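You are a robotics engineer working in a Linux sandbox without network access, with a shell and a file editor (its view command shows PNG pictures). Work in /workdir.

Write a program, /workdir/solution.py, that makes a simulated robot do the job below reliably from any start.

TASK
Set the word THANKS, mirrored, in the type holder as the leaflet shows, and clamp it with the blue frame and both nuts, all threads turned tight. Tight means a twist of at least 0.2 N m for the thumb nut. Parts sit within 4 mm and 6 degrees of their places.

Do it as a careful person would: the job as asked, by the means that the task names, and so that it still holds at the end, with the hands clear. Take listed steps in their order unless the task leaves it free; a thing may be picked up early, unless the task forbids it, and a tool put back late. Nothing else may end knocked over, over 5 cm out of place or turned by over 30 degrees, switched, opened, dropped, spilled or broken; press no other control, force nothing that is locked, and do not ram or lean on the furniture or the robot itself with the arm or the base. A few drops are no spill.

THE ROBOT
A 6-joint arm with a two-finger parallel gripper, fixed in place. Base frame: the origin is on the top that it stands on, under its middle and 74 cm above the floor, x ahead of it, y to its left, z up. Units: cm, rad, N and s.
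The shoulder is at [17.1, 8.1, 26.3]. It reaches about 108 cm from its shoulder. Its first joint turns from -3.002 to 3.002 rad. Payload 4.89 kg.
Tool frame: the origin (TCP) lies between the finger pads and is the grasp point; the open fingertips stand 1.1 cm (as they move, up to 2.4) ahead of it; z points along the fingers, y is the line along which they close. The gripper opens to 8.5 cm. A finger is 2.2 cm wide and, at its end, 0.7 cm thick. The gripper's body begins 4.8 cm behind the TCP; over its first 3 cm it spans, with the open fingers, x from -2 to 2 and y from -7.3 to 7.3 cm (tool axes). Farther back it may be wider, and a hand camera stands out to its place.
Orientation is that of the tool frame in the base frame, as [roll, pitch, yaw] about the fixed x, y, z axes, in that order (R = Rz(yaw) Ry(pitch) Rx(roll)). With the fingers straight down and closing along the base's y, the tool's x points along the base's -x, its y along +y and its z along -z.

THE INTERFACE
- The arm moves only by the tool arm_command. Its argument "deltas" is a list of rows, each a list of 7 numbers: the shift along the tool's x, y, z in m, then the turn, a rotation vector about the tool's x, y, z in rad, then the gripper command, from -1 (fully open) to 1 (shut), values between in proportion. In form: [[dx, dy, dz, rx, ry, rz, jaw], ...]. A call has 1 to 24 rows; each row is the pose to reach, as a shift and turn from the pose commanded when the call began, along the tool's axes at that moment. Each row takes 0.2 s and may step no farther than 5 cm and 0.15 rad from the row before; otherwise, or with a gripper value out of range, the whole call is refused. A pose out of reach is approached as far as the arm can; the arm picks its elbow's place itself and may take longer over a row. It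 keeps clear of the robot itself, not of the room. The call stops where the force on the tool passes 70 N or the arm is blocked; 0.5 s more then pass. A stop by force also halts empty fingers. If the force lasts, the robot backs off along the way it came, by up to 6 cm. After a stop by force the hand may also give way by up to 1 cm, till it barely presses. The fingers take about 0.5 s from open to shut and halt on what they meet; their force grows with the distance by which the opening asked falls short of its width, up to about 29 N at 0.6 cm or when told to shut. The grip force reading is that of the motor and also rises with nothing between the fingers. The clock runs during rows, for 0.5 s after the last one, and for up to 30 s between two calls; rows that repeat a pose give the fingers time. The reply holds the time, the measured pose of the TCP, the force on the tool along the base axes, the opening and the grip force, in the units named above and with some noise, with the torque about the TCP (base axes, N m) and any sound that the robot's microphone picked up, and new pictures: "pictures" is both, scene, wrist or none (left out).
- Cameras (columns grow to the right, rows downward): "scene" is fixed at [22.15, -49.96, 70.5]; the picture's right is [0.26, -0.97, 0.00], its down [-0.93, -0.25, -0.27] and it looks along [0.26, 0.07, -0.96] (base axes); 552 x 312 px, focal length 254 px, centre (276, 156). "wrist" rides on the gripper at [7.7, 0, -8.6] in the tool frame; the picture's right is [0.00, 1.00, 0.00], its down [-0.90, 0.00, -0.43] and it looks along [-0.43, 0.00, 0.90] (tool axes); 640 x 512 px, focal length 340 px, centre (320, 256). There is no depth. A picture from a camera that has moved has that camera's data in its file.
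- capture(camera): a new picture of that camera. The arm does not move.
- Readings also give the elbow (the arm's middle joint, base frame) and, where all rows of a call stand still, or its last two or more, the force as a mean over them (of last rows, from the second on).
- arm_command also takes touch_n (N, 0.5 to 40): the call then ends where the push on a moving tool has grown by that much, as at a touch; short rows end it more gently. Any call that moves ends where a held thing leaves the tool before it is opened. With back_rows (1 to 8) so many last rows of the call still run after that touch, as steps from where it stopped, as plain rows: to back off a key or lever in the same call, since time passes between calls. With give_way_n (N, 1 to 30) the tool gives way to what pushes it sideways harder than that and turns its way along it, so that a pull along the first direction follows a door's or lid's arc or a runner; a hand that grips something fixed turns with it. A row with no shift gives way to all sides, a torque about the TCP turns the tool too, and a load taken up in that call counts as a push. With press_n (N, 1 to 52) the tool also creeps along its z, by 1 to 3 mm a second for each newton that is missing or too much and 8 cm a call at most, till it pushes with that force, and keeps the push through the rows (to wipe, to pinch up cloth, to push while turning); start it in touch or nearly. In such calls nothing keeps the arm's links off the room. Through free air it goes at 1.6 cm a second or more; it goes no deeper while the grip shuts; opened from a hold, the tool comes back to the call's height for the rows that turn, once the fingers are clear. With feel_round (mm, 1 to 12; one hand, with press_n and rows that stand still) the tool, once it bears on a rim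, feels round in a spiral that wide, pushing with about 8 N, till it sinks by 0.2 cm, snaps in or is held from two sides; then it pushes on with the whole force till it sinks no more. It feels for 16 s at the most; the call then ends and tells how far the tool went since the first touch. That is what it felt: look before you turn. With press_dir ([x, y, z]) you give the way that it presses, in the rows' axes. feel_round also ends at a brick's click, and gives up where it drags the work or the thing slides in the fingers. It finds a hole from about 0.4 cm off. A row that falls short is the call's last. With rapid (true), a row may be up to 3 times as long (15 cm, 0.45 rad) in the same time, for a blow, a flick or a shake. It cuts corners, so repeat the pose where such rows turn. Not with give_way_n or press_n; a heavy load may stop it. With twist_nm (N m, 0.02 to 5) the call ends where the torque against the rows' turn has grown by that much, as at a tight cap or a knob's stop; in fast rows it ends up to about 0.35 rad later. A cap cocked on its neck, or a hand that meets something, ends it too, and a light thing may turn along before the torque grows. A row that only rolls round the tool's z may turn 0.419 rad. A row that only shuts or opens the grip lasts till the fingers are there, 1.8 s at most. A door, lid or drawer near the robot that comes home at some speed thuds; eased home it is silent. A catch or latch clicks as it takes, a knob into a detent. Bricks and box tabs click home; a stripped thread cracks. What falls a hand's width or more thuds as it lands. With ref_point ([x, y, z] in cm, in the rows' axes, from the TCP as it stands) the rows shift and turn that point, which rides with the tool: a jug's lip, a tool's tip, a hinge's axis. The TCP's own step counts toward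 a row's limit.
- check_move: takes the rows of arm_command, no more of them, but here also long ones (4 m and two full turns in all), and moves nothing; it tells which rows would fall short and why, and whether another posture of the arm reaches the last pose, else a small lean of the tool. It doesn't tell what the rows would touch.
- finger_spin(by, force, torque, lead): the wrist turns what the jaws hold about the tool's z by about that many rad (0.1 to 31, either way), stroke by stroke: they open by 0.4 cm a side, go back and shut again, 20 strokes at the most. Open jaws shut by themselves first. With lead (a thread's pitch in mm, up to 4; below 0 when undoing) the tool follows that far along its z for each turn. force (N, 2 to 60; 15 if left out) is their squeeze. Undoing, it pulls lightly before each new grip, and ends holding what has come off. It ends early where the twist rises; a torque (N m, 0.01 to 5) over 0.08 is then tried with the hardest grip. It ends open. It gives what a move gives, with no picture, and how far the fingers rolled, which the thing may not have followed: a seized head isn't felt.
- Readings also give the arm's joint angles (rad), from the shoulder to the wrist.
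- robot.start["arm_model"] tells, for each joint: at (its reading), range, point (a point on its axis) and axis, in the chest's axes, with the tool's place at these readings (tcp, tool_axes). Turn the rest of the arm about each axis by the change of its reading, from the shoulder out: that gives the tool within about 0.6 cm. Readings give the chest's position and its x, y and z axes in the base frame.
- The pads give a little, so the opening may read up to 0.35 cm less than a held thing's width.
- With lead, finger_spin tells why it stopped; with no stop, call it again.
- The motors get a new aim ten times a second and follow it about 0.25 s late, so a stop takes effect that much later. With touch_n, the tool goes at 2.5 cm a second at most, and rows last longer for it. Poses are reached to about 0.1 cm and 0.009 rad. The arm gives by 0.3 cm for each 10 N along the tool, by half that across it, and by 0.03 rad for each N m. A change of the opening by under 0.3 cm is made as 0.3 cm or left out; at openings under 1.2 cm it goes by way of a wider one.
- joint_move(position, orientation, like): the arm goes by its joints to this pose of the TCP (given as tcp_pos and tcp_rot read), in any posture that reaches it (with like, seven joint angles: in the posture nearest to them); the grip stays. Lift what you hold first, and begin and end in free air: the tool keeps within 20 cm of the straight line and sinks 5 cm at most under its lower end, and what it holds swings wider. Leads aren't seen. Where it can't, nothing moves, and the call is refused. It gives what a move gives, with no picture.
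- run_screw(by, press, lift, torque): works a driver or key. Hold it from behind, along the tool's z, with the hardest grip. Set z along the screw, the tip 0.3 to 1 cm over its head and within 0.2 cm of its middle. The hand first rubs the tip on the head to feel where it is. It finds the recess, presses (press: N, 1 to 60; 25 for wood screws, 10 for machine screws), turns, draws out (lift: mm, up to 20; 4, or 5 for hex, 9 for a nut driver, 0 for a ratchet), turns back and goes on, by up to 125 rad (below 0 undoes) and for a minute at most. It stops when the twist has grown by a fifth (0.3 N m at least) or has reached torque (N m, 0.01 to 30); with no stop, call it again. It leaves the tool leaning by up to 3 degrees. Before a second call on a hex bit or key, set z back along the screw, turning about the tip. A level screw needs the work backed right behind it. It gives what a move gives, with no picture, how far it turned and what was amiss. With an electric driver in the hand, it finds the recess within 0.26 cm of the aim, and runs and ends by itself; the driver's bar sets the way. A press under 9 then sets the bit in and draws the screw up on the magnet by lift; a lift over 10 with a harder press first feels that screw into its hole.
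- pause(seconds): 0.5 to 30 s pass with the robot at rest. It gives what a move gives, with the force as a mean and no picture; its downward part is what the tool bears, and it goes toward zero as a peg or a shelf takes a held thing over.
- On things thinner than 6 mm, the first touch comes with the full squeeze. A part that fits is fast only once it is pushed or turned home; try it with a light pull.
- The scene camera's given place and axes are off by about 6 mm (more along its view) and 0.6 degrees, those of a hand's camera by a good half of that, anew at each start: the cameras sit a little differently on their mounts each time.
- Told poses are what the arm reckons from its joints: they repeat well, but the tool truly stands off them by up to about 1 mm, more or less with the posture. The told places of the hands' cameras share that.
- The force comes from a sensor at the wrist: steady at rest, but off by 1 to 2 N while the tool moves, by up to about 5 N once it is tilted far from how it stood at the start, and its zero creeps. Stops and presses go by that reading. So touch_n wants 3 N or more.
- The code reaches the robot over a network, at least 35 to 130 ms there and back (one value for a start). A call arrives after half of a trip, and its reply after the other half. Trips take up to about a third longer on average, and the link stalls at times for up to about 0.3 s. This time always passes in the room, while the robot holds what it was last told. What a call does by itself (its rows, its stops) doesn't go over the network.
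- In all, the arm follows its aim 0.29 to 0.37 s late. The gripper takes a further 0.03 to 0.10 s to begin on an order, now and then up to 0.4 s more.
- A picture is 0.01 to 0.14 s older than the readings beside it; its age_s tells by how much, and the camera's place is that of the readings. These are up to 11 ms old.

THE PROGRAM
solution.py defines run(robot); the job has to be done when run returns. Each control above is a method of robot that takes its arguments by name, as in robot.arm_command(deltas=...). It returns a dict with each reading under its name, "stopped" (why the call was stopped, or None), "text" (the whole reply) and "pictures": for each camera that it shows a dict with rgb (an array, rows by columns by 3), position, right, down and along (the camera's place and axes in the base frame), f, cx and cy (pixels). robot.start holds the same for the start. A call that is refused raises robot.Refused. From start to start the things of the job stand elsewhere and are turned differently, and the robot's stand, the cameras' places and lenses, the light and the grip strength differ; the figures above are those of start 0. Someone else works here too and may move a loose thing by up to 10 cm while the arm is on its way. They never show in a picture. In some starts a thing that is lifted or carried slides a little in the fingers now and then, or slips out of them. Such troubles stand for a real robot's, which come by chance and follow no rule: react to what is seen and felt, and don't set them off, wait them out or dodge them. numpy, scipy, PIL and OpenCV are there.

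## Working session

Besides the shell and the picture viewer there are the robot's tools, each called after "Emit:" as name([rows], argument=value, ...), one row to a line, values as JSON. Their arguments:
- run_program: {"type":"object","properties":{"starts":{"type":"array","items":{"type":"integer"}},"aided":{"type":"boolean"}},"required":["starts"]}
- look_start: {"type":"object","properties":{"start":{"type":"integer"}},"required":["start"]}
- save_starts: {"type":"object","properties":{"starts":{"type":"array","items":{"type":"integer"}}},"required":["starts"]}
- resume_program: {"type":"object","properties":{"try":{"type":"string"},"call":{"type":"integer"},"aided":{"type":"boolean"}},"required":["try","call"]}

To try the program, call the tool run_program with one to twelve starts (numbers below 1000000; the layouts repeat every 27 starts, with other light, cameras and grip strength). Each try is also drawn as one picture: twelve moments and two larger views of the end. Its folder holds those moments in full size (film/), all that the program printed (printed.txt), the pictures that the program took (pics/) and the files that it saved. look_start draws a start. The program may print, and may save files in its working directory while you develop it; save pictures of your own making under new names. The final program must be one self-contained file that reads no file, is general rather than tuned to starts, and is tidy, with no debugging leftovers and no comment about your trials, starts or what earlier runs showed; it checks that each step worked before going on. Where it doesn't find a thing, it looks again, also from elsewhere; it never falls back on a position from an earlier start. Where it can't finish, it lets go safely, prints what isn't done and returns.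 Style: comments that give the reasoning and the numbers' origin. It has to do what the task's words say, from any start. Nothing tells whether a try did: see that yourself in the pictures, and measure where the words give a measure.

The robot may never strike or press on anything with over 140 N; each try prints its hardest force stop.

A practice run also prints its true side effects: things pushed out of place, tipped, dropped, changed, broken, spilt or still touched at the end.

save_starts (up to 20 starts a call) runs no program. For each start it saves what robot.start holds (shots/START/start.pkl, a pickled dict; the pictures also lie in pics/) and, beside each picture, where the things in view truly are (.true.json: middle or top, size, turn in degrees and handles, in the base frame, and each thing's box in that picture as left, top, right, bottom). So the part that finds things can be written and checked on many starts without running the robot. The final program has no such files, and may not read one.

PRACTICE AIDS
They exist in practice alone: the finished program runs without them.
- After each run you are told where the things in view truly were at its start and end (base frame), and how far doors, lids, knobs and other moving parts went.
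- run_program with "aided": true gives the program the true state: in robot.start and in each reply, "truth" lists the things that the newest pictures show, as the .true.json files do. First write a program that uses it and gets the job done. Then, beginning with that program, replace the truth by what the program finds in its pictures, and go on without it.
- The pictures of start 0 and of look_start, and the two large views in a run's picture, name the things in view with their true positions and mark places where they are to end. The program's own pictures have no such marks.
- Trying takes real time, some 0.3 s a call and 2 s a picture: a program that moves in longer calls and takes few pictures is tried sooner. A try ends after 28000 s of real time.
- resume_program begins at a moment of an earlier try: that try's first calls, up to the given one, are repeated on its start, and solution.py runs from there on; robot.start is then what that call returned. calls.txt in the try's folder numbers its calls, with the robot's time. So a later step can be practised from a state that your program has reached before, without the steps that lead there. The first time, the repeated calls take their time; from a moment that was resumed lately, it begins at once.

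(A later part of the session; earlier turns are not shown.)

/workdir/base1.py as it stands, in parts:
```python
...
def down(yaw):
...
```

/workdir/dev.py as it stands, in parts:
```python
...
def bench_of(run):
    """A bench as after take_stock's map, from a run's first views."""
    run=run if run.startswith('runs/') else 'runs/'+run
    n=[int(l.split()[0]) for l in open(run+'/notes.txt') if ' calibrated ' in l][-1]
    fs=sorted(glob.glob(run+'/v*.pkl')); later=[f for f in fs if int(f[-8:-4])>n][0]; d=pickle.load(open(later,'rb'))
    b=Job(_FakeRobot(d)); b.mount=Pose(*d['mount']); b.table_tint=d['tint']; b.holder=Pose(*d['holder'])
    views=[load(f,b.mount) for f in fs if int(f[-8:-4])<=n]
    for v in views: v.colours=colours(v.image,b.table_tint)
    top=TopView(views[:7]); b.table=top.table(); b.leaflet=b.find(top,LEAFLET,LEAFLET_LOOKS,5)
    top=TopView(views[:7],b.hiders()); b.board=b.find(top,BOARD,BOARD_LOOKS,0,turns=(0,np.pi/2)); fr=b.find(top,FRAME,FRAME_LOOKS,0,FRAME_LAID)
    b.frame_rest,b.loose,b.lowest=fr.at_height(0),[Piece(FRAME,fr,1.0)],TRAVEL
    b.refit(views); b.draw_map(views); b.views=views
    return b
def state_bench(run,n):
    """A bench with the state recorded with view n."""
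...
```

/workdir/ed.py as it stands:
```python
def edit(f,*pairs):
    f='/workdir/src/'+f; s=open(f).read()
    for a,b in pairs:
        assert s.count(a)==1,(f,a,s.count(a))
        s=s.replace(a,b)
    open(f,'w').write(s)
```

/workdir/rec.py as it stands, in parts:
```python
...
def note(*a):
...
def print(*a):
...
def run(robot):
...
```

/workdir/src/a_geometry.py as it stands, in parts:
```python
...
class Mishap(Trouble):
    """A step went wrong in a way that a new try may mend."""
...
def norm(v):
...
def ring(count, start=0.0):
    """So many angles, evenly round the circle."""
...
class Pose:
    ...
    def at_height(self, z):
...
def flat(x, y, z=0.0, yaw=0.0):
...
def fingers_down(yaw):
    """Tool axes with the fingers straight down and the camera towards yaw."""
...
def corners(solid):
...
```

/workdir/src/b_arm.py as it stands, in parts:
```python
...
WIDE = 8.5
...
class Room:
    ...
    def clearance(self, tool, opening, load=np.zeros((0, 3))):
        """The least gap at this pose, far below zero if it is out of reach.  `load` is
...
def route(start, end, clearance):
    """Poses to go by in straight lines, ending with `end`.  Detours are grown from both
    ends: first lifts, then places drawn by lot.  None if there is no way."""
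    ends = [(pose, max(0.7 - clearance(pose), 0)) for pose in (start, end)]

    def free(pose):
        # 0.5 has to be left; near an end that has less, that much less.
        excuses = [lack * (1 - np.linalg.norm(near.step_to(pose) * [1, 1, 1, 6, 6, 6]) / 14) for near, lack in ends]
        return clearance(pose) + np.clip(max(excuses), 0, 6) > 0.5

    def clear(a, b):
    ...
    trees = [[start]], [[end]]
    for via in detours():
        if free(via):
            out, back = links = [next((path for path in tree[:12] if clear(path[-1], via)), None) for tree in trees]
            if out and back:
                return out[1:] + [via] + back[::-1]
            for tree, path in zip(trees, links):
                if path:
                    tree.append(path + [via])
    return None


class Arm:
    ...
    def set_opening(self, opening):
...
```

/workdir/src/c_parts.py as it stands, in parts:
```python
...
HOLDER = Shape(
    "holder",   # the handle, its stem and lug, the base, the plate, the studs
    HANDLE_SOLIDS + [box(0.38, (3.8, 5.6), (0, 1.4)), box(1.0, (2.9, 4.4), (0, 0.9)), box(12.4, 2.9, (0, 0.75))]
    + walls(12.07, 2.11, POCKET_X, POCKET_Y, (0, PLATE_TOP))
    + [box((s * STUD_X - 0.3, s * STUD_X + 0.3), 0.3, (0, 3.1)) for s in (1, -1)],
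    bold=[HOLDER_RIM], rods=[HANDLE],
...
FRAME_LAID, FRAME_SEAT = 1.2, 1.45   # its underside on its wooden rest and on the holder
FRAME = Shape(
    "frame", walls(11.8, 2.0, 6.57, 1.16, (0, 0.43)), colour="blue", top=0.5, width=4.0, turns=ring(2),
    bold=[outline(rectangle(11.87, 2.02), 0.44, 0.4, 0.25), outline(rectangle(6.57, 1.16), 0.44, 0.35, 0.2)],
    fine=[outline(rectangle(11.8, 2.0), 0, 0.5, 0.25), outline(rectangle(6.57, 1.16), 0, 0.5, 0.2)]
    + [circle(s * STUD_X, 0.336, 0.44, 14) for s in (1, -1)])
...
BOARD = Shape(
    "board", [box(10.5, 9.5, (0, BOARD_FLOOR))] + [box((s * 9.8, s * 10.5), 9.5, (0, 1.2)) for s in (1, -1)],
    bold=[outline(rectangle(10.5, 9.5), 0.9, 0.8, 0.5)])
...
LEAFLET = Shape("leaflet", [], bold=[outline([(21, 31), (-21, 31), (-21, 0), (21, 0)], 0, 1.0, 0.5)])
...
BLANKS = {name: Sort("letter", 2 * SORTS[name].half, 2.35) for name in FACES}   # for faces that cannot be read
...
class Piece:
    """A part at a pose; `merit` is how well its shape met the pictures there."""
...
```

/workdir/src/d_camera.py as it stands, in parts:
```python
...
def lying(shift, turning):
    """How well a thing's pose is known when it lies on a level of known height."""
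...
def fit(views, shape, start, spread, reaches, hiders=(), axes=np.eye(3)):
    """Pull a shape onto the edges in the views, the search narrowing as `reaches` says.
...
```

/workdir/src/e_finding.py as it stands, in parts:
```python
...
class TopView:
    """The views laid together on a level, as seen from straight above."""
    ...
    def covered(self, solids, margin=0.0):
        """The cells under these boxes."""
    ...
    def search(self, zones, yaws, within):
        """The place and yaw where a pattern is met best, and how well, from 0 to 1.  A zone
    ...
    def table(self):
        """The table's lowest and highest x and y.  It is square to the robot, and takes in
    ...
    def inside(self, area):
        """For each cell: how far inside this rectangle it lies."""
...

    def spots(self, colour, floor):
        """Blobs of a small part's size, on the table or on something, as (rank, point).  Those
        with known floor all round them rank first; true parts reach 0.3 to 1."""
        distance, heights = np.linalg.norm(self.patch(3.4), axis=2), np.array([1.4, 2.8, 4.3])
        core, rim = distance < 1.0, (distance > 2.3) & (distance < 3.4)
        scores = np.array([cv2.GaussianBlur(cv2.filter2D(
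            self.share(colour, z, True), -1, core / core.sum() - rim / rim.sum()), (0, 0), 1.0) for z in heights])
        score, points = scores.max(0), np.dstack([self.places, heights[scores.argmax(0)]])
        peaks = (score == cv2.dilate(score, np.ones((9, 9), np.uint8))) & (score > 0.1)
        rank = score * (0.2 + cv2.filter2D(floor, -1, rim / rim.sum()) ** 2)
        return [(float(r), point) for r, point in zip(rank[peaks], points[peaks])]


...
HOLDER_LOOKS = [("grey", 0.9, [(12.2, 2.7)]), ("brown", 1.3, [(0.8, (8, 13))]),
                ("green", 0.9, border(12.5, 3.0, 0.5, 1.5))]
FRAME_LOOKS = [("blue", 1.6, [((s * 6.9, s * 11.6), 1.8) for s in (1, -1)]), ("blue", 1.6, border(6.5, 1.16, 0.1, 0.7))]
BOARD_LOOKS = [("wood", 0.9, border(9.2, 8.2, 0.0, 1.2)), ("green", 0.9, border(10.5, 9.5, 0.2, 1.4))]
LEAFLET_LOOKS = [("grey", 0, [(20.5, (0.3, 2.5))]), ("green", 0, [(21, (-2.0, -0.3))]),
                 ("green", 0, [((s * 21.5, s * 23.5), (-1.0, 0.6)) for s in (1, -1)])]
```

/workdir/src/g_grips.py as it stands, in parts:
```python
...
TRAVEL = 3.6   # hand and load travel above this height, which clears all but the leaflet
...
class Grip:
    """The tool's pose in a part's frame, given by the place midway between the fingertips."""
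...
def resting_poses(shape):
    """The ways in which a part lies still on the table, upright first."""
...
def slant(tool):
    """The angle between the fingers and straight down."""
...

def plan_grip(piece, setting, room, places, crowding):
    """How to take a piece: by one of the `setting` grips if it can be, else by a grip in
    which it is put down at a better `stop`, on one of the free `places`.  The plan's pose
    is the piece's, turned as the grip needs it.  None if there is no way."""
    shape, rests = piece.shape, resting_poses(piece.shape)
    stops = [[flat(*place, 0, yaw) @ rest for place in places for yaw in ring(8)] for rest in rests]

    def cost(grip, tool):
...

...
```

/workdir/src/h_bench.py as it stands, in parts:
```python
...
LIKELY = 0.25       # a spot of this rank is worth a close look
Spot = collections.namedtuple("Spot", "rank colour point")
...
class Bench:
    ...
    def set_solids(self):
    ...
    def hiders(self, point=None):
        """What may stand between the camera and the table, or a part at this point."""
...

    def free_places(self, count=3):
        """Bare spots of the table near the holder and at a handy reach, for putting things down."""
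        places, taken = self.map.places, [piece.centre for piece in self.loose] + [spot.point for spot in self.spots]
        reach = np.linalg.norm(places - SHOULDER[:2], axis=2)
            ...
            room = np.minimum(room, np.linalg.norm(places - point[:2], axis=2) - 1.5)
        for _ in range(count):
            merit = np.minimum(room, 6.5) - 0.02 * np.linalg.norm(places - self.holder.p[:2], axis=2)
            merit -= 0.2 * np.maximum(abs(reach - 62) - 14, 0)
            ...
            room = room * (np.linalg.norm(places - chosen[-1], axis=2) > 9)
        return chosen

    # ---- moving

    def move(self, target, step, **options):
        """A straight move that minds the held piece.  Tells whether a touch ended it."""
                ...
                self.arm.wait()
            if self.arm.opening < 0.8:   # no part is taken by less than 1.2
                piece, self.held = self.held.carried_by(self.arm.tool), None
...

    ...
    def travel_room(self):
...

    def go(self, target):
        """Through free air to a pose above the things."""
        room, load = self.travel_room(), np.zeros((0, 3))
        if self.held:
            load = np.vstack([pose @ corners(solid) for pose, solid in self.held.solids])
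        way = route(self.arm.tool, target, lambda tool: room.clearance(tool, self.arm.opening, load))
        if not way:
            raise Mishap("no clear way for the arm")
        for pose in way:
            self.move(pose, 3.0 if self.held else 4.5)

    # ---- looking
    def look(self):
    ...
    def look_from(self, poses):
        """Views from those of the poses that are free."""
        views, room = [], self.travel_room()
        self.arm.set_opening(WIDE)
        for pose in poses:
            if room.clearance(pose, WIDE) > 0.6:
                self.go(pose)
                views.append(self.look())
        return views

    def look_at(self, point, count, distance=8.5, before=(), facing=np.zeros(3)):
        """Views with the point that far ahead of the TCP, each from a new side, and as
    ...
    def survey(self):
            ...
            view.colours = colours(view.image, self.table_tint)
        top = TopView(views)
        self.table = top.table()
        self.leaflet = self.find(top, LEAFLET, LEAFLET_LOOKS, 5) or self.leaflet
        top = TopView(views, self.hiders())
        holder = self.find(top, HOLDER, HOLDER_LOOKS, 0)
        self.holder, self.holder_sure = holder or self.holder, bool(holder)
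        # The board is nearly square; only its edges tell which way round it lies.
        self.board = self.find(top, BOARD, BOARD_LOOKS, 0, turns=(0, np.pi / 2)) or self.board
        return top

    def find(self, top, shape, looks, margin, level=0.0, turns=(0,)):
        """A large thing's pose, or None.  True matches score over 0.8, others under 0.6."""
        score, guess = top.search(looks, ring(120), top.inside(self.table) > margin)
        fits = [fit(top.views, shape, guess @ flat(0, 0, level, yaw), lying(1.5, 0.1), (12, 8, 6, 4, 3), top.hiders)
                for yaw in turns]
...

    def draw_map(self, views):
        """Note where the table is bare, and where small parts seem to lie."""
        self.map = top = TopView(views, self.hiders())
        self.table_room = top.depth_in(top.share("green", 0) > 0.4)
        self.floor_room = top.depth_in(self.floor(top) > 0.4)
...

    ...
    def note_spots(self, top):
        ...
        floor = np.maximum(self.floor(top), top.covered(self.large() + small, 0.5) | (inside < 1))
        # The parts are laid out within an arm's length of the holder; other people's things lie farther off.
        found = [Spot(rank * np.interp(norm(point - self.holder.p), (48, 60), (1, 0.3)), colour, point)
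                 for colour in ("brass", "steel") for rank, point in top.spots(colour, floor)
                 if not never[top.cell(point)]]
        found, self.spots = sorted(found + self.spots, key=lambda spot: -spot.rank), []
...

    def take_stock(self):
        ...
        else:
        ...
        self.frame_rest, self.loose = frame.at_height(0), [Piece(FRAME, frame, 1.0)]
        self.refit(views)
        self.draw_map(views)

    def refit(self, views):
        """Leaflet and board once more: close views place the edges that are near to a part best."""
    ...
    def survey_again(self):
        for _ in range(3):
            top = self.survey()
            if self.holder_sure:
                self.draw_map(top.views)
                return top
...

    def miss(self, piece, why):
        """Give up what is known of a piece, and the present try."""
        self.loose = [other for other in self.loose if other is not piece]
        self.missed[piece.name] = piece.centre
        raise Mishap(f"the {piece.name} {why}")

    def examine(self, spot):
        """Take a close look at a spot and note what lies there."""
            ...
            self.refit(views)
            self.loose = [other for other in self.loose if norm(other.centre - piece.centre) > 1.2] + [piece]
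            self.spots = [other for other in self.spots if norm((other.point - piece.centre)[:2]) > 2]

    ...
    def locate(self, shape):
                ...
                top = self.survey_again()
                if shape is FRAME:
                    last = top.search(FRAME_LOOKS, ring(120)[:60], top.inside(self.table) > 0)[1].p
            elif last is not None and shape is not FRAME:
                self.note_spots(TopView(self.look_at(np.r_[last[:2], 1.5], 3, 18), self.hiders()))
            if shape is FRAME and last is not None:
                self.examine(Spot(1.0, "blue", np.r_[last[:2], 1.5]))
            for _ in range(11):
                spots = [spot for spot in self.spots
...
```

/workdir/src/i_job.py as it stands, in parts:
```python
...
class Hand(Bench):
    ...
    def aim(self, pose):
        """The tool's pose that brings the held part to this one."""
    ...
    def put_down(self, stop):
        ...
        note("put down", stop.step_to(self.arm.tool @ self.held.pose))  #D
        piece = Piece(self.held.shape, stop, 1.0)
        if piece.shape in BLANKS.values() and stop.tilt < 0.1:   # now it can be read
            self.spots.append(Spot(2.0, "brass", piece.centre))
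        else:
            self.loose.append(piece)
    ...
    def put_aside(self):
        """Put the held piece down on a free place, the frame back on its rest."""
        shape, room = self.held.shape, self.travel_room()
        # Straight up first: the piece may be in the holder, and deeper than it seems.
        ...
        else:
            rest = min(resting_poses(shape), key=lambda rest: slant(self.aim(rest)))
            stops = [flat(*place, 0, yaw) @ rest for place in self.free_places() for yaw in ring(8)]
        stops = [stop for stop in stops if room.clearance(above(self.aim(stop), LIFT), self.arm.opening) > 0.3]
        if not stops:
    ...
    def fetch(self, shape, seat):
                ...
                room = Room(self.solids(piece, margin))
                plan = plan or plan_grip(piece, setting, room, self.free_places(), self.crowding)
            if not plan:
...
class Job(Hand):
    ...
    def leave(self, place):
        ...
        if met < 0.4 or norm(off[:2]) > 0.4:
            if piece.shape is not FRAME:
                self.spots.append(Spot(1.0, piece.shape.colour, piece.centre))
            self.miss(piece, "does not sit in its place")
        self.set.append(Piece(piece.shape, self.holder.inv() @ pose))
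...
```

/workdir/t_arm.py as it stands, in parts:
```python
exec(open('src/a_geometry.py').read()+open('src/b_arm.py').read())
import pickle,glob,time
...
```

View /workdir/tmp/a.png

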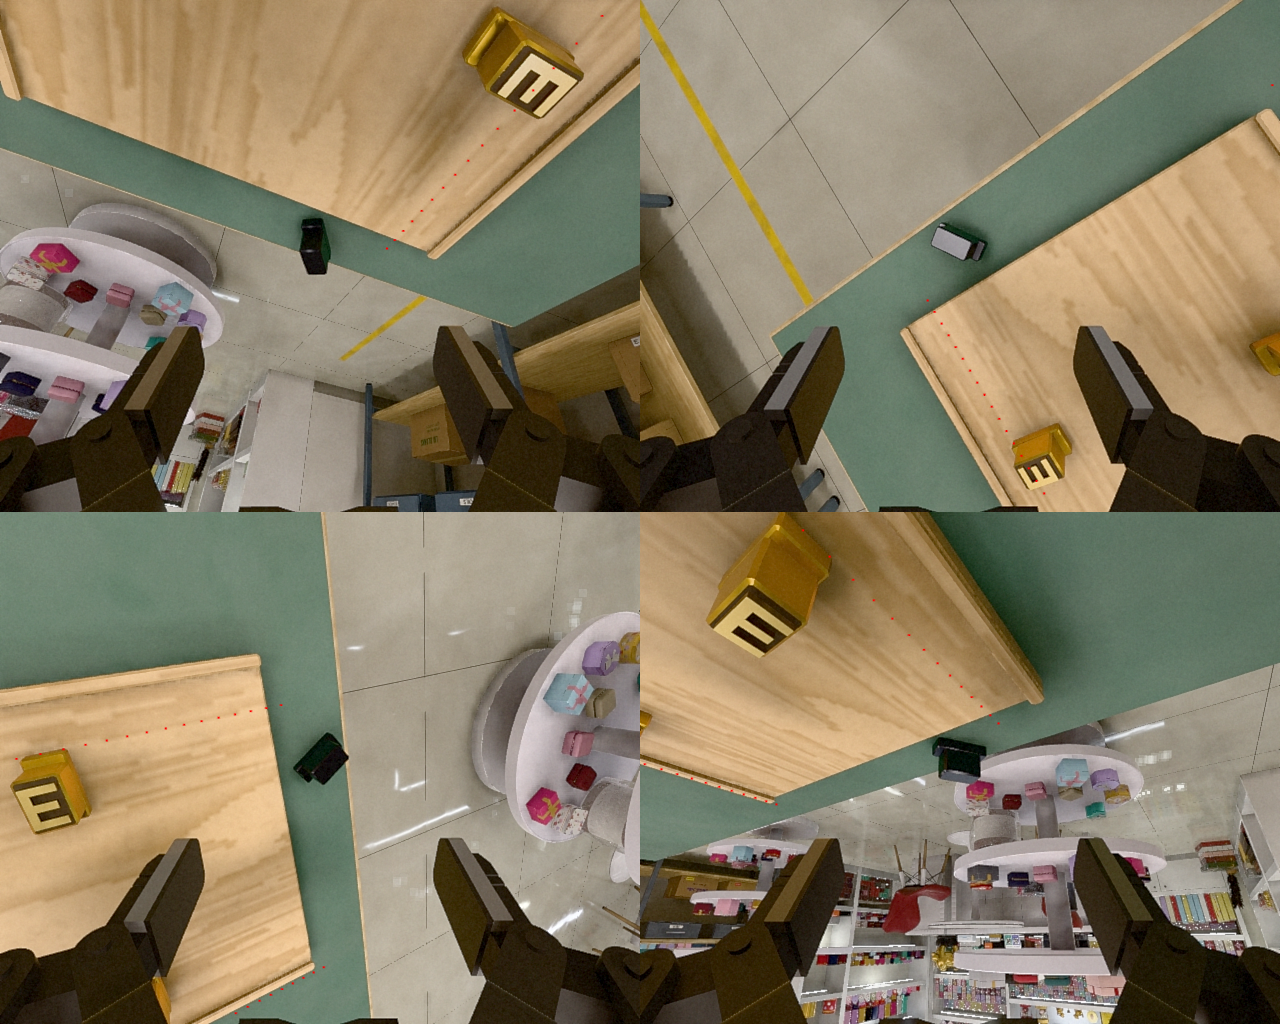

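```bash
cd /workdir; python3 - <<'E'
exec(open('ed.py').read())
edit('h_bench.py',
('''        top = TopView(views)
        self.table = top.table()
        self.leaflet = self.find(top, LEAFLET, LEAFLET_LOOKS, 5) or self.leaflet
        top = TopView(views, self.hiders())
        holder = self.find(top, HOLDER, HOLDER_LOOKS, 0)
        self.holder, self.holder_sure = holder or self.holder, bool(holder)
        # The board is nearly square; only its edges tell which way round it lies.
        self.board = self.find(top, BOARD, BOARD_LOOKS, 0, turns=(0, np.pi / 2)) or self.board
        return top
''','''        top = self.find_scenery(views)
        holder = self.find(top, HOLDER, HOLDER_LOOKS, 0)
        self.holder, self.holder_sure = holder or self.holder, bool(holder)
        return top

    def find_scenery(self, views):
        """Find table, leaflet and board; returns the views laid together."""
        top = TopView(views)
        self.table = top.table()
        self.leaflet = self.find(top, LEAFLET, LEAFLET_LOOKS, 5) or self.leaflet
        top = TopView(views, self.hiders())
        # The board is nearly square; only its edges tell which way round it lies.
        self.board = self.find(top, BOARD, BOARD_LOOKS, 0, turns=(0, np.pi / 2)) or self.board
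        return top
'''),
('''lying(1.5, 0.1), (12, 8, 6, 4, 3), top.hiders)''','''lying(1.5, 0.1), (16, 12, 8, 6, 4, 3), top.hiders)'''),
('''        self.refit(views)
        self.draw_map(views)
''','''        self.draw_map(self.find_scenery(views))
'''),
('''    def draw_map(self, views):
        """Note where the table is bare, and where small parts seem to lie."""
        self.map = top = TopView(views, self.hiders())
''','''    def draw_map(self, top):
        """Note where the table is bare, and where small parts seem to lie."""
        self.map = top
'''),
('self.draw_map(top.views)','self.draw_map(top)'),
)
s=open('dev.py').read()
a=s.index('    top=TopView(views[:7]); b.table'); b=s.index('    return b\ndef state_bench')
s=s[:a]+'''    top=b.find_scenery(views); fr=b.find(top,FRAME,FRAME_LOOKS,0,FRAME_LAID)
    b.frame_rest,b.loose,b.lowest=fr.at_height(0),[Piece(FRAME,fr,1.0)],TRAVEL
    b.draw_map(top); b.views=views
'''+s[b:]
open('dev.py','w').write(s)
E
cat > tmp/e5.py <<'E'
import dev
from dev import *
import re
from multiprocessing import Pool
def one(run):
    out=[]; dev.note=lambda *a: out.append(f'{a[1][0]}{a[2]}{a[3]}')
    b=bench_of(run)
    # parts as the run recognised them, first sighting
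    true=[(m[1],np.array([float(m[2]),float(m[3])])) for l in open(run+'/notes.txt') if (m:=re.search(r'examined \w+ [\d.]+ (\w+)@\(([-\d.]+),([-\d.]+),.* t0\) m0\.[789]',l))]
    s=run[5:]+' '+' '.join(out)+' table '+str(b.table.round().ravel())
    for c in ('brass','steel'):
        s+='\n    '+' '.join('%.2f%s'%(sp.rank,next((n[0] if n!='spacer' else 'sp' for n,p in true if norm(p-sp.point[:2])<1.6),'(%.0f,%.0f,%.0f)'%tuple(sp.point))) for sp in b.spots if sp.colour==c and sp.rank>0.25)
    return s
if __name__=='__main__':
    with Pool(2) as P:
        for s in P.imap(one,sorted(sum([glob.glob('runs/'+a) for a in sys.argv[1].split(',')],[]))): print(s,flush=True)
E
python3 tmp/e5.py '025_*'
```

```text
025_start100 l0.98[0.48] b0.89[0.66, 0.51] f0.97[0.83] table [-17. -99.  51.  10.]
    0.97S 0.83N 0.79L 0.63K 0.63E 0.48A 0.45H 0.36T 0.26(24,-64,1)
    1.10n 1.06n 0.73sp 0.35(27,-11,3) 0.29(-16,-42,4) 0.28(-17,-36,1) 0.27(-14,-36,3)
025_start101 l0.98[0.64] b0.92[0.71, 0.67] f0.92[0.86] table [ -12. -104.   56.   19.]
    0.93L 0.87E 0.80K 0.78(37,-86,1) 0.65H 0.59N 0.56A 0.33T
    1.05n 1.04n 0.80sp 0.55(-10,-34,4) 0.37(32,-15,1)
025_start102 l0.98[0.61] b0.94[0.73, 0.6] f0.93[0.92] table [-17. -94.  51.  19.]
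    0.84A 0.69L 0.69E 0.50H 0.48S 0.43T 0.42K 0.36N
    1.07n 1.06n 0.62sp 0.55(-14,-25,4) 0.32(-13,-31,4) 0.31(-16,-40,4) 0.29(27,-5,3)
025_start103 l0.98[0.51] b0.88[0.61, 0.52] f0.99[0.8] table [-12. -89.  56.  19.]
    0.75H 0.65E 0.60S 0.58(43,-66,1) 0.53L 0.52N 0.46K 0.46T
    1.09n 1.08n 0.95sp 0.33(16,-6,4) 0.33(32,-1,3)
025_start104 l0.98[0.55] b0.94[0.76, 0.68] f0.95[0.81] table [ -18. -104.   51.   10.]
    0.92(24,-90,1) 0.92E 0.65H 0.63N 0.45T 0.41A 0.39S 0.32K 0.26(45,-102,4)
    1.03n 0.91n 0.70(-14,-34,4) 0.58(-14,-46,4) 0.52sp 0.31(-13,-40,4) 0.29(-15,-40,3)
025_start105 l0.97[0.56] b0.92[0.74, 0.58] f0.93[0.71] table [-12. -89.  56.  18.]
    0.88K 0.71E 0.66S 0.62L 0.58(23,-51,1) 0.45H 0.43A 0.43T 0.32N
    1.09n 1.04n 0.88sp 0.32(32,-0,1) 0.27(44,-26,3) 0.26(29,-25,1) 0.26(45,-70,3)
025_start106 l0.97[0.49] b0.93[0.65, 0.59] f0.97[0.86] table [-12. -94.  56.  19.]
    0.81E 0.76H 0.70L 0.66T 0.58K 0.55A 0.46N 0.43S
    1.05n 0.98n 0.86sp 0.53(-9,-25,4) 0.31(32,-5,1) 0.28(-8,-33,4)
025_start107 l0.98[0.55] b0.95[0.72, 0.45] f0.75[0.86] table [-17. -89.  51.  19.]
    0.81H 0.58E 0.55S 0.54T 0.54L 0.48K 0.41N 0.41A
    1.06n 1.05n 0.80sp 0.31(12,-23,3) 0.30(27,-0,3)
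025_start108 l0.98[0.59] b0.93[0.68, 0.6] f0.97[0.91] table [-17. -94.  51.  20.]
    0.76E 0.74(37,-88,1) 0.73L 0.72T 0.64A 0.64N 0.50K 0.42H 0.25(27,-46,1)
    1.06n 1.03n 0.82sp 0.39(-14,-25,4) 0.25(27,-6,3)
025_start109 l0.98[0.63] b0.95[0.76, 0.67] f1.0[0.88] table [-17. -99.  51.  15.]
    0.82L 0.81E 0.76S 0.67H 0.60N 0.51A 0.43K 0.37T 0.27(18,-61,1)
    1.08n 0.99n 0.81(35,-97,1) 0.54(-14,-30,4) 0.31(27,-11,3) 0.28(46,-41,1)
025_start110 l0.96[0.57] b0.92[0.79, 0.67] f1.0[0.84] table [ -17. -104.   51.   11.]
    1.00E 0.93H 0.92L 0.71K 0.68(13,-83,1) 0.61N 0.48S 0.38T 0.26(46,-104,3) 0.26(36,-65,1)
    1.08n 1.03n 0.79sp 0.77(-14,-34,4) 0.40(-10,-31,4) 0.39(-10,-34,4) 0.37(28,-16,4) 0.28(3,-36,4)
025_start111 l0.93[0.46] b0.95[0.77, 0.59] f0.92[0.84] table [-23. -94.  46.  18.]
    0.63L 0.50T 0.49E 0.43N 0.41H 0.35A 0.35K
    1.07n 0.99n 0.73(26,-93,1) 0.42(-18,-23,4) 0.33(-13,-41,4) 0.29(22,-6,3) 0.29(6,-85,1) 0.28(-17,-42,1)
```

```bash
cd /workdir; python3 - <<'E'
exec(open('ed.py').read())
edit('e_finding.py',
('''    def spots(self, colour, floor):
        """Blobs of a small part's size, on the table or on something, as (rank, point).  Those
        with known floor all round them rank first; true parts reach 0.3 to 1."""''',
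'''    def spots(self, colour, floor, raised):
        """Blobs of a small part's size, as (rank, point); on the `raised` cells they may lie on
        top of others.  Those with known floor all round them rank first; true parts reach 0.3 to 1."""'''),
('''        score, points = scores.max(0)''','''        scores[-1] *= raised
        score, points = scores.max(0)'''))
edit('h_bench.py',
('''        # The board is nearly square; only its edges tell which way round it lies.
        self.board = self.find(top, BOARD, BOARD_LOOKS, 0, turns=(0, np.pi / 2)) or self.board
''','''        self.board = self.find(top, BOARD, BOARD_LOOKS, 0) or self.board
'''),
('''    def find(self, top, shape, looks, margin, level=0.0, turns=(0,)):''','''    def find(self, top, shape, looks, margin, level=0.0):'''),
('''        fits = [fit(top.views, shape, guess @ flat(0, 0, level, yaw), lying(1.5, 0.1), (16, 12, 8, 6, 4, 3), top.hiders)
                for yaw in turns]
        note("find", shape.name, round(score, 2), [round(q, 2) for _, q in fits])  #D
        return max(fits, key=lambda f: f[1])[0] if score > 0.62 else None
''','''        pose, _ = fit(top.views, shape, guess.at_height(level), lying(1.5, 0.1), (12, 8, 6, 4, 3), top.hiders)
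        note("find", shape.name, round(score, 2), round(_, 2), pose)  #D
        return pose if score > 0.62 else None
'''),
('''        # The parts are laid out within an arm's length of the holder; other people's things lie farther off.
        found = [Spot(rank * np.interp(norm(point - self.holder.p), (48, 60), (1, 0.3)), colour, point)
                 for colour in ("brass", "steel") for rank, point in top.spots(colour, floor)
''','''        raised = top.covered(self.set_solids(), 1.0)
        # The parts are laid out within half a metre of the holder; other things lie farther off.
        found = [Spot(rank * np.interp(norm(point - self.holder.p), (48, 60), (1, 0.3)), colour, point)
                 for colour in ("brass", "steel") for rank, point in top.spots(colour, floor, raised)
'''),
('''    def go(self, target):
        """Through free air to a pose above the things."""
        room, load = self.travel_room(), np.zeros((0, 3))
        if self.held:
            load = np.vstack([pose @ corners(solid) for pose, solid in self.held.solids])
        way = route(self.arm.tool, target, lambda tool: room.clearance(tool, self.arm.opening, load))
        if not way:
            raise Mishap("no clear way for the arm")
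        for pose in way:
            self.move(pose, 3.0 if self.held else 4.5)
''','''    def reach(self, target):
        """Go through free air to a pose above the things; tells whether there was a way."""
        room, load = self.travel_room(), np.zeros((0, 3))
        if self.held:
            load = np.vstack([pose @ corners(solid) for pose, solid in self.held.solids])
        way = route(self.arm.tool, target, lambda tool: room.clearance(tool, self.arm.opening, load))
        for pose in way:
            self.move(pose, 3.0 if self.held else 4.5)
        return bool(way)

    def go(self, target):
        if not self.reach(target):
            raise Mishap("there is no clear way for the arm")
'''),
('''        """Views from those of the poses that are free."""
        views, room = [], self.travel_room()
        self.arm.set_opening(WIDE)
        for pose in poses:
            if room.clearance(pose, WIDE) > 0.6:
                self.go(pose)
                views.append(self.look())
        return views
''','''        """Views from those of the poses that can be reached."""
        room = self.travel_room()
        self.arm.set_opening(WIDE)
        return [self.look() for pose in poses if room.clearance(pose, WIDE) > 0.6 and self.reach(pose)]
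'''))
edit('b_arm.py',('places drawn by lot.  None if there is no way.','places drawn by lot.  Empty if there is no way.'),
('''                    tree.append(path + [via])
    return None''','''                    tree.append(path + [via])
    return []'''))
E
grep -h SHORT runs/02[2-5]_*/notes.txt | cut -c1-200; sed -n 400,404p runs/025_start109/calls.txt | cut -c1-400; grep -n 'no clear' runs/024_*/notes.txt | head; sed -n '/^846 /,$p' runs/024_start15/notes.txt | cut -c1-170 | head -70
```

```text
1 SHORT row 4 (row 4: the arm would meet the robot's body; short by 1.2 cm and 0.14 rad) [0.01, -52.1, 31.78]
2 SHORT row 1 (row 1: the arm would meet the robot's body; short by 0.6 cm and 0.07 rad) [0.01, -52.1, 31.78]
3 SHORT row 1 (row 1: the arm would meet the robot's body; short by 0.6 cm and 0.07 rad) [0.01, -52.1, 31.78]
4 SHORT row 1 (row 1: the arm would meet the robot's body; short by 0.6 cm and 0.07 rad) [0.01, -52.1, 31.78]
5 SHORT row 1 (row 1: the arm would meet the robot's body; short by 0.6 cm and 0.07 rad) [0.01, -52.1, 31.78]
6 SHORT row 1 (row 1: the arm would meet the robot's body; short by 0.6 cm and 0.07 rad) [0.01, -52.1, 31.78]
7 SHORT row 1 (row 1: the arm would meet the robot's body; short by 0.6 cm and 0.07 rad) [0.01, -52.1, 31.78]
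8 SHORT row 1 (row 1: the arm would meet the robot's body; short by 0.6 cm and 0.07 rad) [0.01, -52.1, 31.78]
9 SHORT row 1 (row 1: the arm would meet the robot's body; short by 0.6 cm and 0.07 rad) [0.01, -52.1, 31.78]
10 SHORT row 1 (row 1: the arm would meet the robot's body; short by 0.6 cm and 0.07 rad) [0.01, -52.1, 31.78]
319 SHORT row 3 (row 3: the arm would meet the robot's body; short by 0.3 cm and 0.0 rad) [25.69, -41.66, 4.11]
743 SHORT row 9 (row 9: the arm would meet the robot's body; short by 0.3 cm and 0.0 rad) [23.98, -43.05, 4.16]
245 SHORT row 8 (row 8: the arm would meet the robot's body; short by 0.4 cm and 0.0 rad) [43.57, -27.18, 3.3]
402 SHORT row 15 (row 15: the arm would meet the robot's body; short by 1.2 cm and 0.052 rad) [20.05, -9.82, 16.55]
519 SHORT row 12 (row 12: the arm would meet the robot's body; short by 1.5 cm and 0.052 rad) [5.76, 24.76, 17.11]
753 SHORT row 13 (row 13: the arm would meet the robot's body; short by 0.7 cm and 0.035 rad) [7.2, 23.8, 20.06]
1067 SHORT row 2 (row 2: the arm would meet the robot's body; short by 2.1 cm and 0.017 rad) [-40.18, -62.27, 11.85]
1068 SHORT row 1 (row 1: the arm would meet the robot's body; short by 0.6 cm and 0.0 rad) [-38.54, -64.64, 13.5]
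1109 SHORT row 13 (row 13: the arm would meet the robot's body; short by 2.1 cm and 0.105 rad) [5.38, 29.77, 19.95]
484 SHORT row 1 (row 1: the arm would meet the robot's body; short by 0.6 cm and 0.0 rad) [-3.15, 30.34, 20.6]
400 726.5 s arm_command
401 727.6 s arm_command
402 737.6 s arm_command
403 738.7 s arm_command
404 740.0 s arm_command
runs/024_start15/notes.txt:246:993 PRINT Trying again: no clear way for the arm.
runs/024_start15/notes.txt:250:1030 PRINT Trying again: no clear way for the arm.
runs/024_start15/notes.txt:251:1030 PRINT Trying again: no clear way for the arm.
846 PRINT Trying again: the nut slipped out of the fingers.
863 examined steel 0.9 nut@(33.8,-43.8,2.02 y94 t16) m0.53
874 examined steel 0.61 nut@(37.9,-36.2,1.79 y10 t108) m0.19
885 examined steel 0.28 nut@(45.2,-41.9,1.86 y-152 t110) m0.01
891 examined steel 0.23 spacer@(33.6,-44.1,3.41 y-176 t157) m0.33
902 examined steel 0.9 nut@(7.6,-68.6,1.86 y-3 t136) m0.20
914 examined steel 0.74 nut@(21.3,-37.8,2.60 y-172 t115) m0.18
924 examined steel 0.73 nut@(6.0,-58.0,0.00 y27 t0) m0.10
935 examined steel 0.7 nut@(43.7,-92.1,1.41 y-50 t82) m-0.01
946 examined steel 0.17 nut@(33.5,-46.9,1.88 y-88 t90) m0.50
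957 examined steel 0.65 nut@(7.7,-63.9,0.00 y44 t0) m0.03
968 examined steel 0.64 nut@(28.9,-92.8,1.21 y-18 t73) m0.00
983 find leaflet 0.98 [0.61]
983 find holder 0.75 [0.73]
983 find board 0.96 [0.89, 0.62]
993 examined steel 0.91 nut@(34.0,-44.6,3.89 y106 t151) m0.63
993 PRINT Trying again: no clear way for the arm.
1003 examined steel 0.36 nut@(31.5,6.6,1.30 y-93 t180) m0.44
1015 examined steel 0.34 nut@(22.2,-5.6,1.82 y-0 t127) m0.29
1030 examined steel 0.32 nut@(-20.6,-81.3,1.19 y63 t77) m0.00
1030 PRINT Trying again: no clear way for the arm.
1030 PRINT Trying again: no clear way for the arm.
1047 find leaflet 0.98 [0.71]
1047 find holder 0.75 [0.74]
1047 find board 0.97 [0.91, 0.7]
1053 examined steel 0.96 nut@(34.0,-44.7,3.86 y106 t138) m0.71
1053 plan nut@(34.0,-44.7,3.86 y106 t138) m0.71 slant 26 2.58 4.28 (20.0,-62.0,1.25 y-153 t90)
1057 hover nut 0.71 0.71 [-0.04 0.15 -0.03 -1.98 -0.00 2.20]
1064 gripped False 2.52 2.58
1069 put down [0.04 0.02 -0.03 0.19 0.17 -0.07]
1071 plan nut@(20.0,-62.0,1.25 y-153 t90) m1.00 slant 45 2.58 4.28 (15.2,-43.6,0.00 y-90 t0)
1074 hover nut 0.68 0.68 [-0.00 0.01 -0.23 0.41 -0.00 -0.00]
1081 gripped False 2.52 2.58
1087 put down [0.04 -0.03 -0.25 -0.38 0.02 -0.02]
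1089 plan nut@(15.2,-43.6,0.00 y-90 t0) m1.00 slant 0 2.58 4.28 None
1092 hover nut 0.51 0.51 [0.13 0.05 -0.00 0.00 0.00 0.00]
1099 gripped False 2.52 2.58
1104 held nut 0.65 [0.00 -0.21 -0.58 -0.02 -0.02 -0.00]
1104   in hand [0.00 -0.09 0.13] -0.42
1104 holder 0.84 [-0.04 -0.05 0.26]
1110 held nut 0.65 [-0.00 -0.26 -0.64 -0.71 0.20 -0.00]
1110   in hand [0.01 -0.09 0.14] -0.43
1110 holder 0.82 [0.01 0.01 -0.04]
1115 lowered -0.44 [-0.04 0.04 -0.44] [-0.3, -1.2, 1.0]
1115 PRINT Trying again: the nut did not go on its stud.
1120 put down [-0.01 0.04 -0.13 0.23 -0.09 0.32]
1122 plan nut@(24.0,-45.6,0.00 y90 t0) m1.00 slant 0 2.58 4.28 None
1125 hover nut 0.52 0.52 [0.01 0.05 -0.00 0.00 -0.00 -0.00]
1132 gripped False 2.52 2.58
1136 held nut 0.66 [-0.00 -0.27 -0.46 -0.62 0.35 -0.30]
1136   in hand [-0.01 -0.03 0.11] -0.45
1136 holder 0.85 [0.01 -0.01 0.00]
1142 held nut 0.66 [-0.00 -0.26 -0.47 -0.38 0.26 -0.00]
1142   in hand [-0.01 -0.02 0.11] -0.45
1142 holder 0.84 [0.01 0.02 0.10]
1149 STOPPED stopped in row 6: it sank and bears again, or is held from two sides; the commanded pose is now the measured one [33.66, -42.87, 4.6] 2.52
1149 lowered 0.4 [-0.03 -0.09 -0.83] [1.5, -0.7, 0.5]
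1150 spin [33.68 -42.92 4.64] xes: [[1.0, 0.0, 0.0], [0.0, 1.0, 0.0], [0.0, 0.0, 1.0]]; fingers rolled: 19.548; strokes: 7
1151 spin [33.62 -42.93 4.61] xes: [[1.0, 0.0, 0.0], [0.0, 1.0, 0.0], [0.0, 0.0, 1.0]]; fingers rolled: 15.708; strokes: 6
1152 spin [33.54 -42.95 4.67] xes: [[1.0, 0.0, 0.0], [0.0, 1.0, 0.0], [0.0, 0.0, 1.0]]; fingers rolled: 15.708; strokes: 6
1153 spin [33.56 -42.91 4.69] xes: [[1.0, 0.0, 0.0], [0.0, 1.0, 0.0], [0.0, 0.0, 1.0]]; fingers rolled: 15.708; strokes: 6
1154 STEP tightening the nuts 2811.6
1158 holder 0.87 [0.01 0.03 -0.33]
1158 nut 0.87 [0.03 -0.02 -0.07 0.00 0.00 -0.00]
1172 twist [0.10 0.22 0.16 0.07 0.14 0.21 0.00] 20.2
1174 STOPPED the twist at the wrist rose to the torque asked for [34.1, -63.69, 4.74] 3.92
1174 spin [34.10 -63.69 4.74] ingers rolled: 0.0; strokes: 2; stopped: the twist at the wrist rose to the torque asked for
1178 holder 0.85 [-0.02 -0.03 0.30]
1178 nut 0.77 [0.00 -0.04 -0.29 0.00 0.00 0.00]
1192 twist [-0.01 -0.01 0.00 0.00 0.01 0.01 0.00] 20.6
```

```bash
cd /workdir; python3 - <<'E'
exec(open('ed.py').read())
edit('g_grips.py',
('''    if shape is FRAME:
        return []
''','''    if shape is FRAME:   # across its whole width, or by one bar with a finger in the window
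        return [Grip([x, y, z], fingers_down(yaw), width, 0.1 * abs(x) + abs(y) + z) for x in np.linspace(-5, 5, 7)
                for y, width in ((0, shape.width), (1.59, 0.86), (-1.59, 0.86)) for z in (0.05, 0.2) for yaw in ring(2)]
'''),
('''def plan_grip(piece, setting, room, places, crowding):
    """How to take a piece: by one of the `setting` grips if it can be, else by a grip in
    which it is put down at a better `stop`, on one of the free `places`.  The plan's pose
    is the piece's, turned as the grip needs it.  None if there is no way."""
    shape, rests = piece.shape, resting_poses(piece.shape)
    stops = [[flat(*place, 0, yaw) @ rest for place in places for yaw in ring(8)] for rest in rests]
''','''def plan_grip(piece, setting, room, places, crowding):
    """How to take a piece: by one of the `setting` grips if it can be, else by a grip in
    which it is put down at a better `stop`, on one of the free `places`.  The plan's pose
    is the piece's, turned as the grip needs it.  None if there is no way."""
    shape, rests = piece.shape, resting_poses(piece.shape)
    stops = [[place @ rest for place in places] for rest in rests]
'''))
edit('h_bench.py',
('''    def free_places(self, count=3):
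        """Bare spots of the table near the holder and at a handy reach, for putting things down."""
''','''    def free_places(self, shape):
        """Where to put a part down: the frame on its rest, others on one of three bare spots
        of the table, near the holder and at a handy reach."""
        if shape is FRAME:
            return [self.frame_rest @ flat(0, 0, FRAME_LAID, yaw) for yaw in FRAME.turns]
'''),
('''        for _ in range(count):
            merit = np.minimum''','''        for _ in range(3):
            merit = np.minimum'''),
('''        return chosen

    # ---- moving''','''        return [flat(*place, 0, yaw) for place in chosen for yaw in ring(8)]

    # ---- moving'''),
('if self.arm.opening < 0.8:   # no part is taken by less than 1.2','if self.arm.opening < 0.4:   # no part is taken by less than 0.8'),
('''    def miss(self, piece, why):
        """Give up what is known of a piece, and the present try."""
        self.loose = [other for other in self.loose if other is not piece]
        self.missed[piece.name] = piece.centre
''','''    def miss(self, piece, why):
        """Give up what is known of a piece, and the present try.  Its last place is worth a
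        close look even if nothing shows there from afar: it may lie on top of its like."""
        self.loose = [other for other in self.loose if other is not piece]
        self.missed[piece.name] = piece.centre
        self.spots.append(Spot(LIKELY / 3, piece.shape.colour, np.minimum(piece.centre, [np.inf, np.inf, 3])))
'''),
('''                    last = top.search(FRAME_LOOKS, ring(120)[:60], top.inside(self.table) > 0)[1].p
            elif last is not None and shape is not FRAME:
                self.note_spots(TopView(self.look_at(np.r_[last[:2], 1.5], 3, 18), self.hiders()))
            if shape is FRAME and last is not None:
                self.examine(Spot(1.0, "blue", np.r_[last[:2], 1.5]))
''','''                    _, seen = top.search(FRAME_LOOKS, ring(120)[:60], top.inside(self.table) > 0)
                    self.spots.append(Spot(LIKELY, FRAME.colour, seen.p))
            elif last is not None and shape is not FRAME:
                self.note_spots(TopView(self.look_at(np.r_[last[:2], 1.5], 3, 18), self.hiders()))
'''),
('''        self.loose = [other for other in self.loose if norm(other.centre - piece.centre) > 1.2] + [piece]''',
'''        self.loose = [other for other in self.loose if norm(other.centre - piece.centre) > 1.2
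                          and (other.shape is not piece.shape or piece.name in ("nut", "letter"))] + [piece]'''),
)
edit('i_job.py',
('''        piece = Piece(self.held.shape, stop, 1.0)
        if piece.shape in BLANKS.values() and stop.tilt < 0.1:   # now it can be read
            self.spots.append(Spot(2.0, "brass", piece.centre))
''','''        piece = Piece(self.held.shape, stop, 1.0)
        if stop.tilt < 0.1:   # a fresh look tells which letter it is, or whether a nut is the right way up
            self.spots.append(Spot(2.0, piece.shape.colour, piece.centre))
'''),
('''        """Put the held piece down on a free place, the frame back on its rest."""
''','''        """Put the held piece down on a free place."""
'''),
('''        if shape is FRAME:
            stops = [self.frame_rest @ flat(0, 0, FRAME_LAID, yaw) for yaw in FRAME.turns]
        else:
            rest = min(resting_poses(shape), key=lambda rest: slant(self.aim(rest)))
            stops = [flat(*place, 0, yaw) @ rest for place in self.free_places() for yaw in ring(8)]
        stops = [stop for stop in stops if room''','''        rest = min(resting_poses(shape), key=lambda rest: slant(self.aim(rest)))
        stops = [place @ rest for place in self.free_places(shape)]
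        stops = [stop for stop in stops if room'''),
('self.free_places(), self.crowding)','self.free_places(shape), self.crowding)'),
('''            if piece.shape is not FRAME:
                self.spots.append(Spot(1.0, piece.shape.colour, piece.centre))
            self.miss(piece''','''            self.spots.append(Spot(1.0, piece.shape.colour, piece.centre))
            self.miss(piece'''),
)
E
grep -n 'examined blue\|X DROP frame' runs/024_start2[05]/notes.txt | head; grep -n -A12 'X DROP frame' runs/024_start20/notes.txt | cut -c1-150
```

```text
runs/024_start20/notes.txt:162:562 X DROP frame [5.06 -3.72 5.07]
runs/024_start20/notes.txt:164:579 examined blue 1.0 frame@(35.7,-55.4,-0.47 y102 t3) m0.38
runs/024_start20/notes.txt:168:604 examined blue 1.0 frame@(35.6,-55.5,-0.47 y102 t3) m0.39
runs/024_start20/notes.txt:172:625 examined blue 1.0 frame@(36.1,-55.3,0.04 y105 t1) m0.89
runs/024_start20/notes.txt:175:641 examined blue 1.0 frame@(36.1,-55.4,0.00 y105 t0) m0.84
runs/024_start20/notes.txt:177:651 examined blue 1.0 frame@(35.6,-55.5,0.19 y101 t8) m0.33
runs/024_start20/notes.txt:181:677 examined blue 1.0 frame@(35.6,-55.5,-0.47 y102 t4) m0.37
runs/024_start20/notes.txt:185:702 examined blue 1.0 frame@(35.6,-55.5,-0.47 y102 t3) m0.38
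runs/024_start25/notes.txt:224:844 X DROP frame [0.68 6.12 4.97]
runs/024_start25/notes.txt:226:856 examined blue 1.0 frame@(33.9,-48.7,1.87 y4 t13) m0.91
162:562 X DROP frame [5.06 -3.72 5.07]
163-567 PRINT Trying again: the frame slipped out of the fingers.
164-579 examined blue 1.0 frame@(35.7,-55.4,-0.47 y102 t3) m0.38
165-593 find leaflet 0.98 [0.52]
166-593 find holder 0.75 [0.78]
167-593 find board 0.94 [0.8, 0.61]
168-604 examined blue 1.0 frame@(35.6,-55.5,-0.47 y102 t3) m0.39
169-618 find leaflet 0.98 [0.58]
170-618 find holder 0.77 [0.81]
171-618 find board 0.95 [0.96, 0.82]
172-625 examined blue 1.0 frame@(36.1,-55.3,0.04 y105 t1) m0.89
173-635 examined steel 0.28 nut@(31.1,-56.9,-0.09 y104 t11) m0.45
174-635 PRINT Trying again: the frame lies where the fingers cannot get at it.
```

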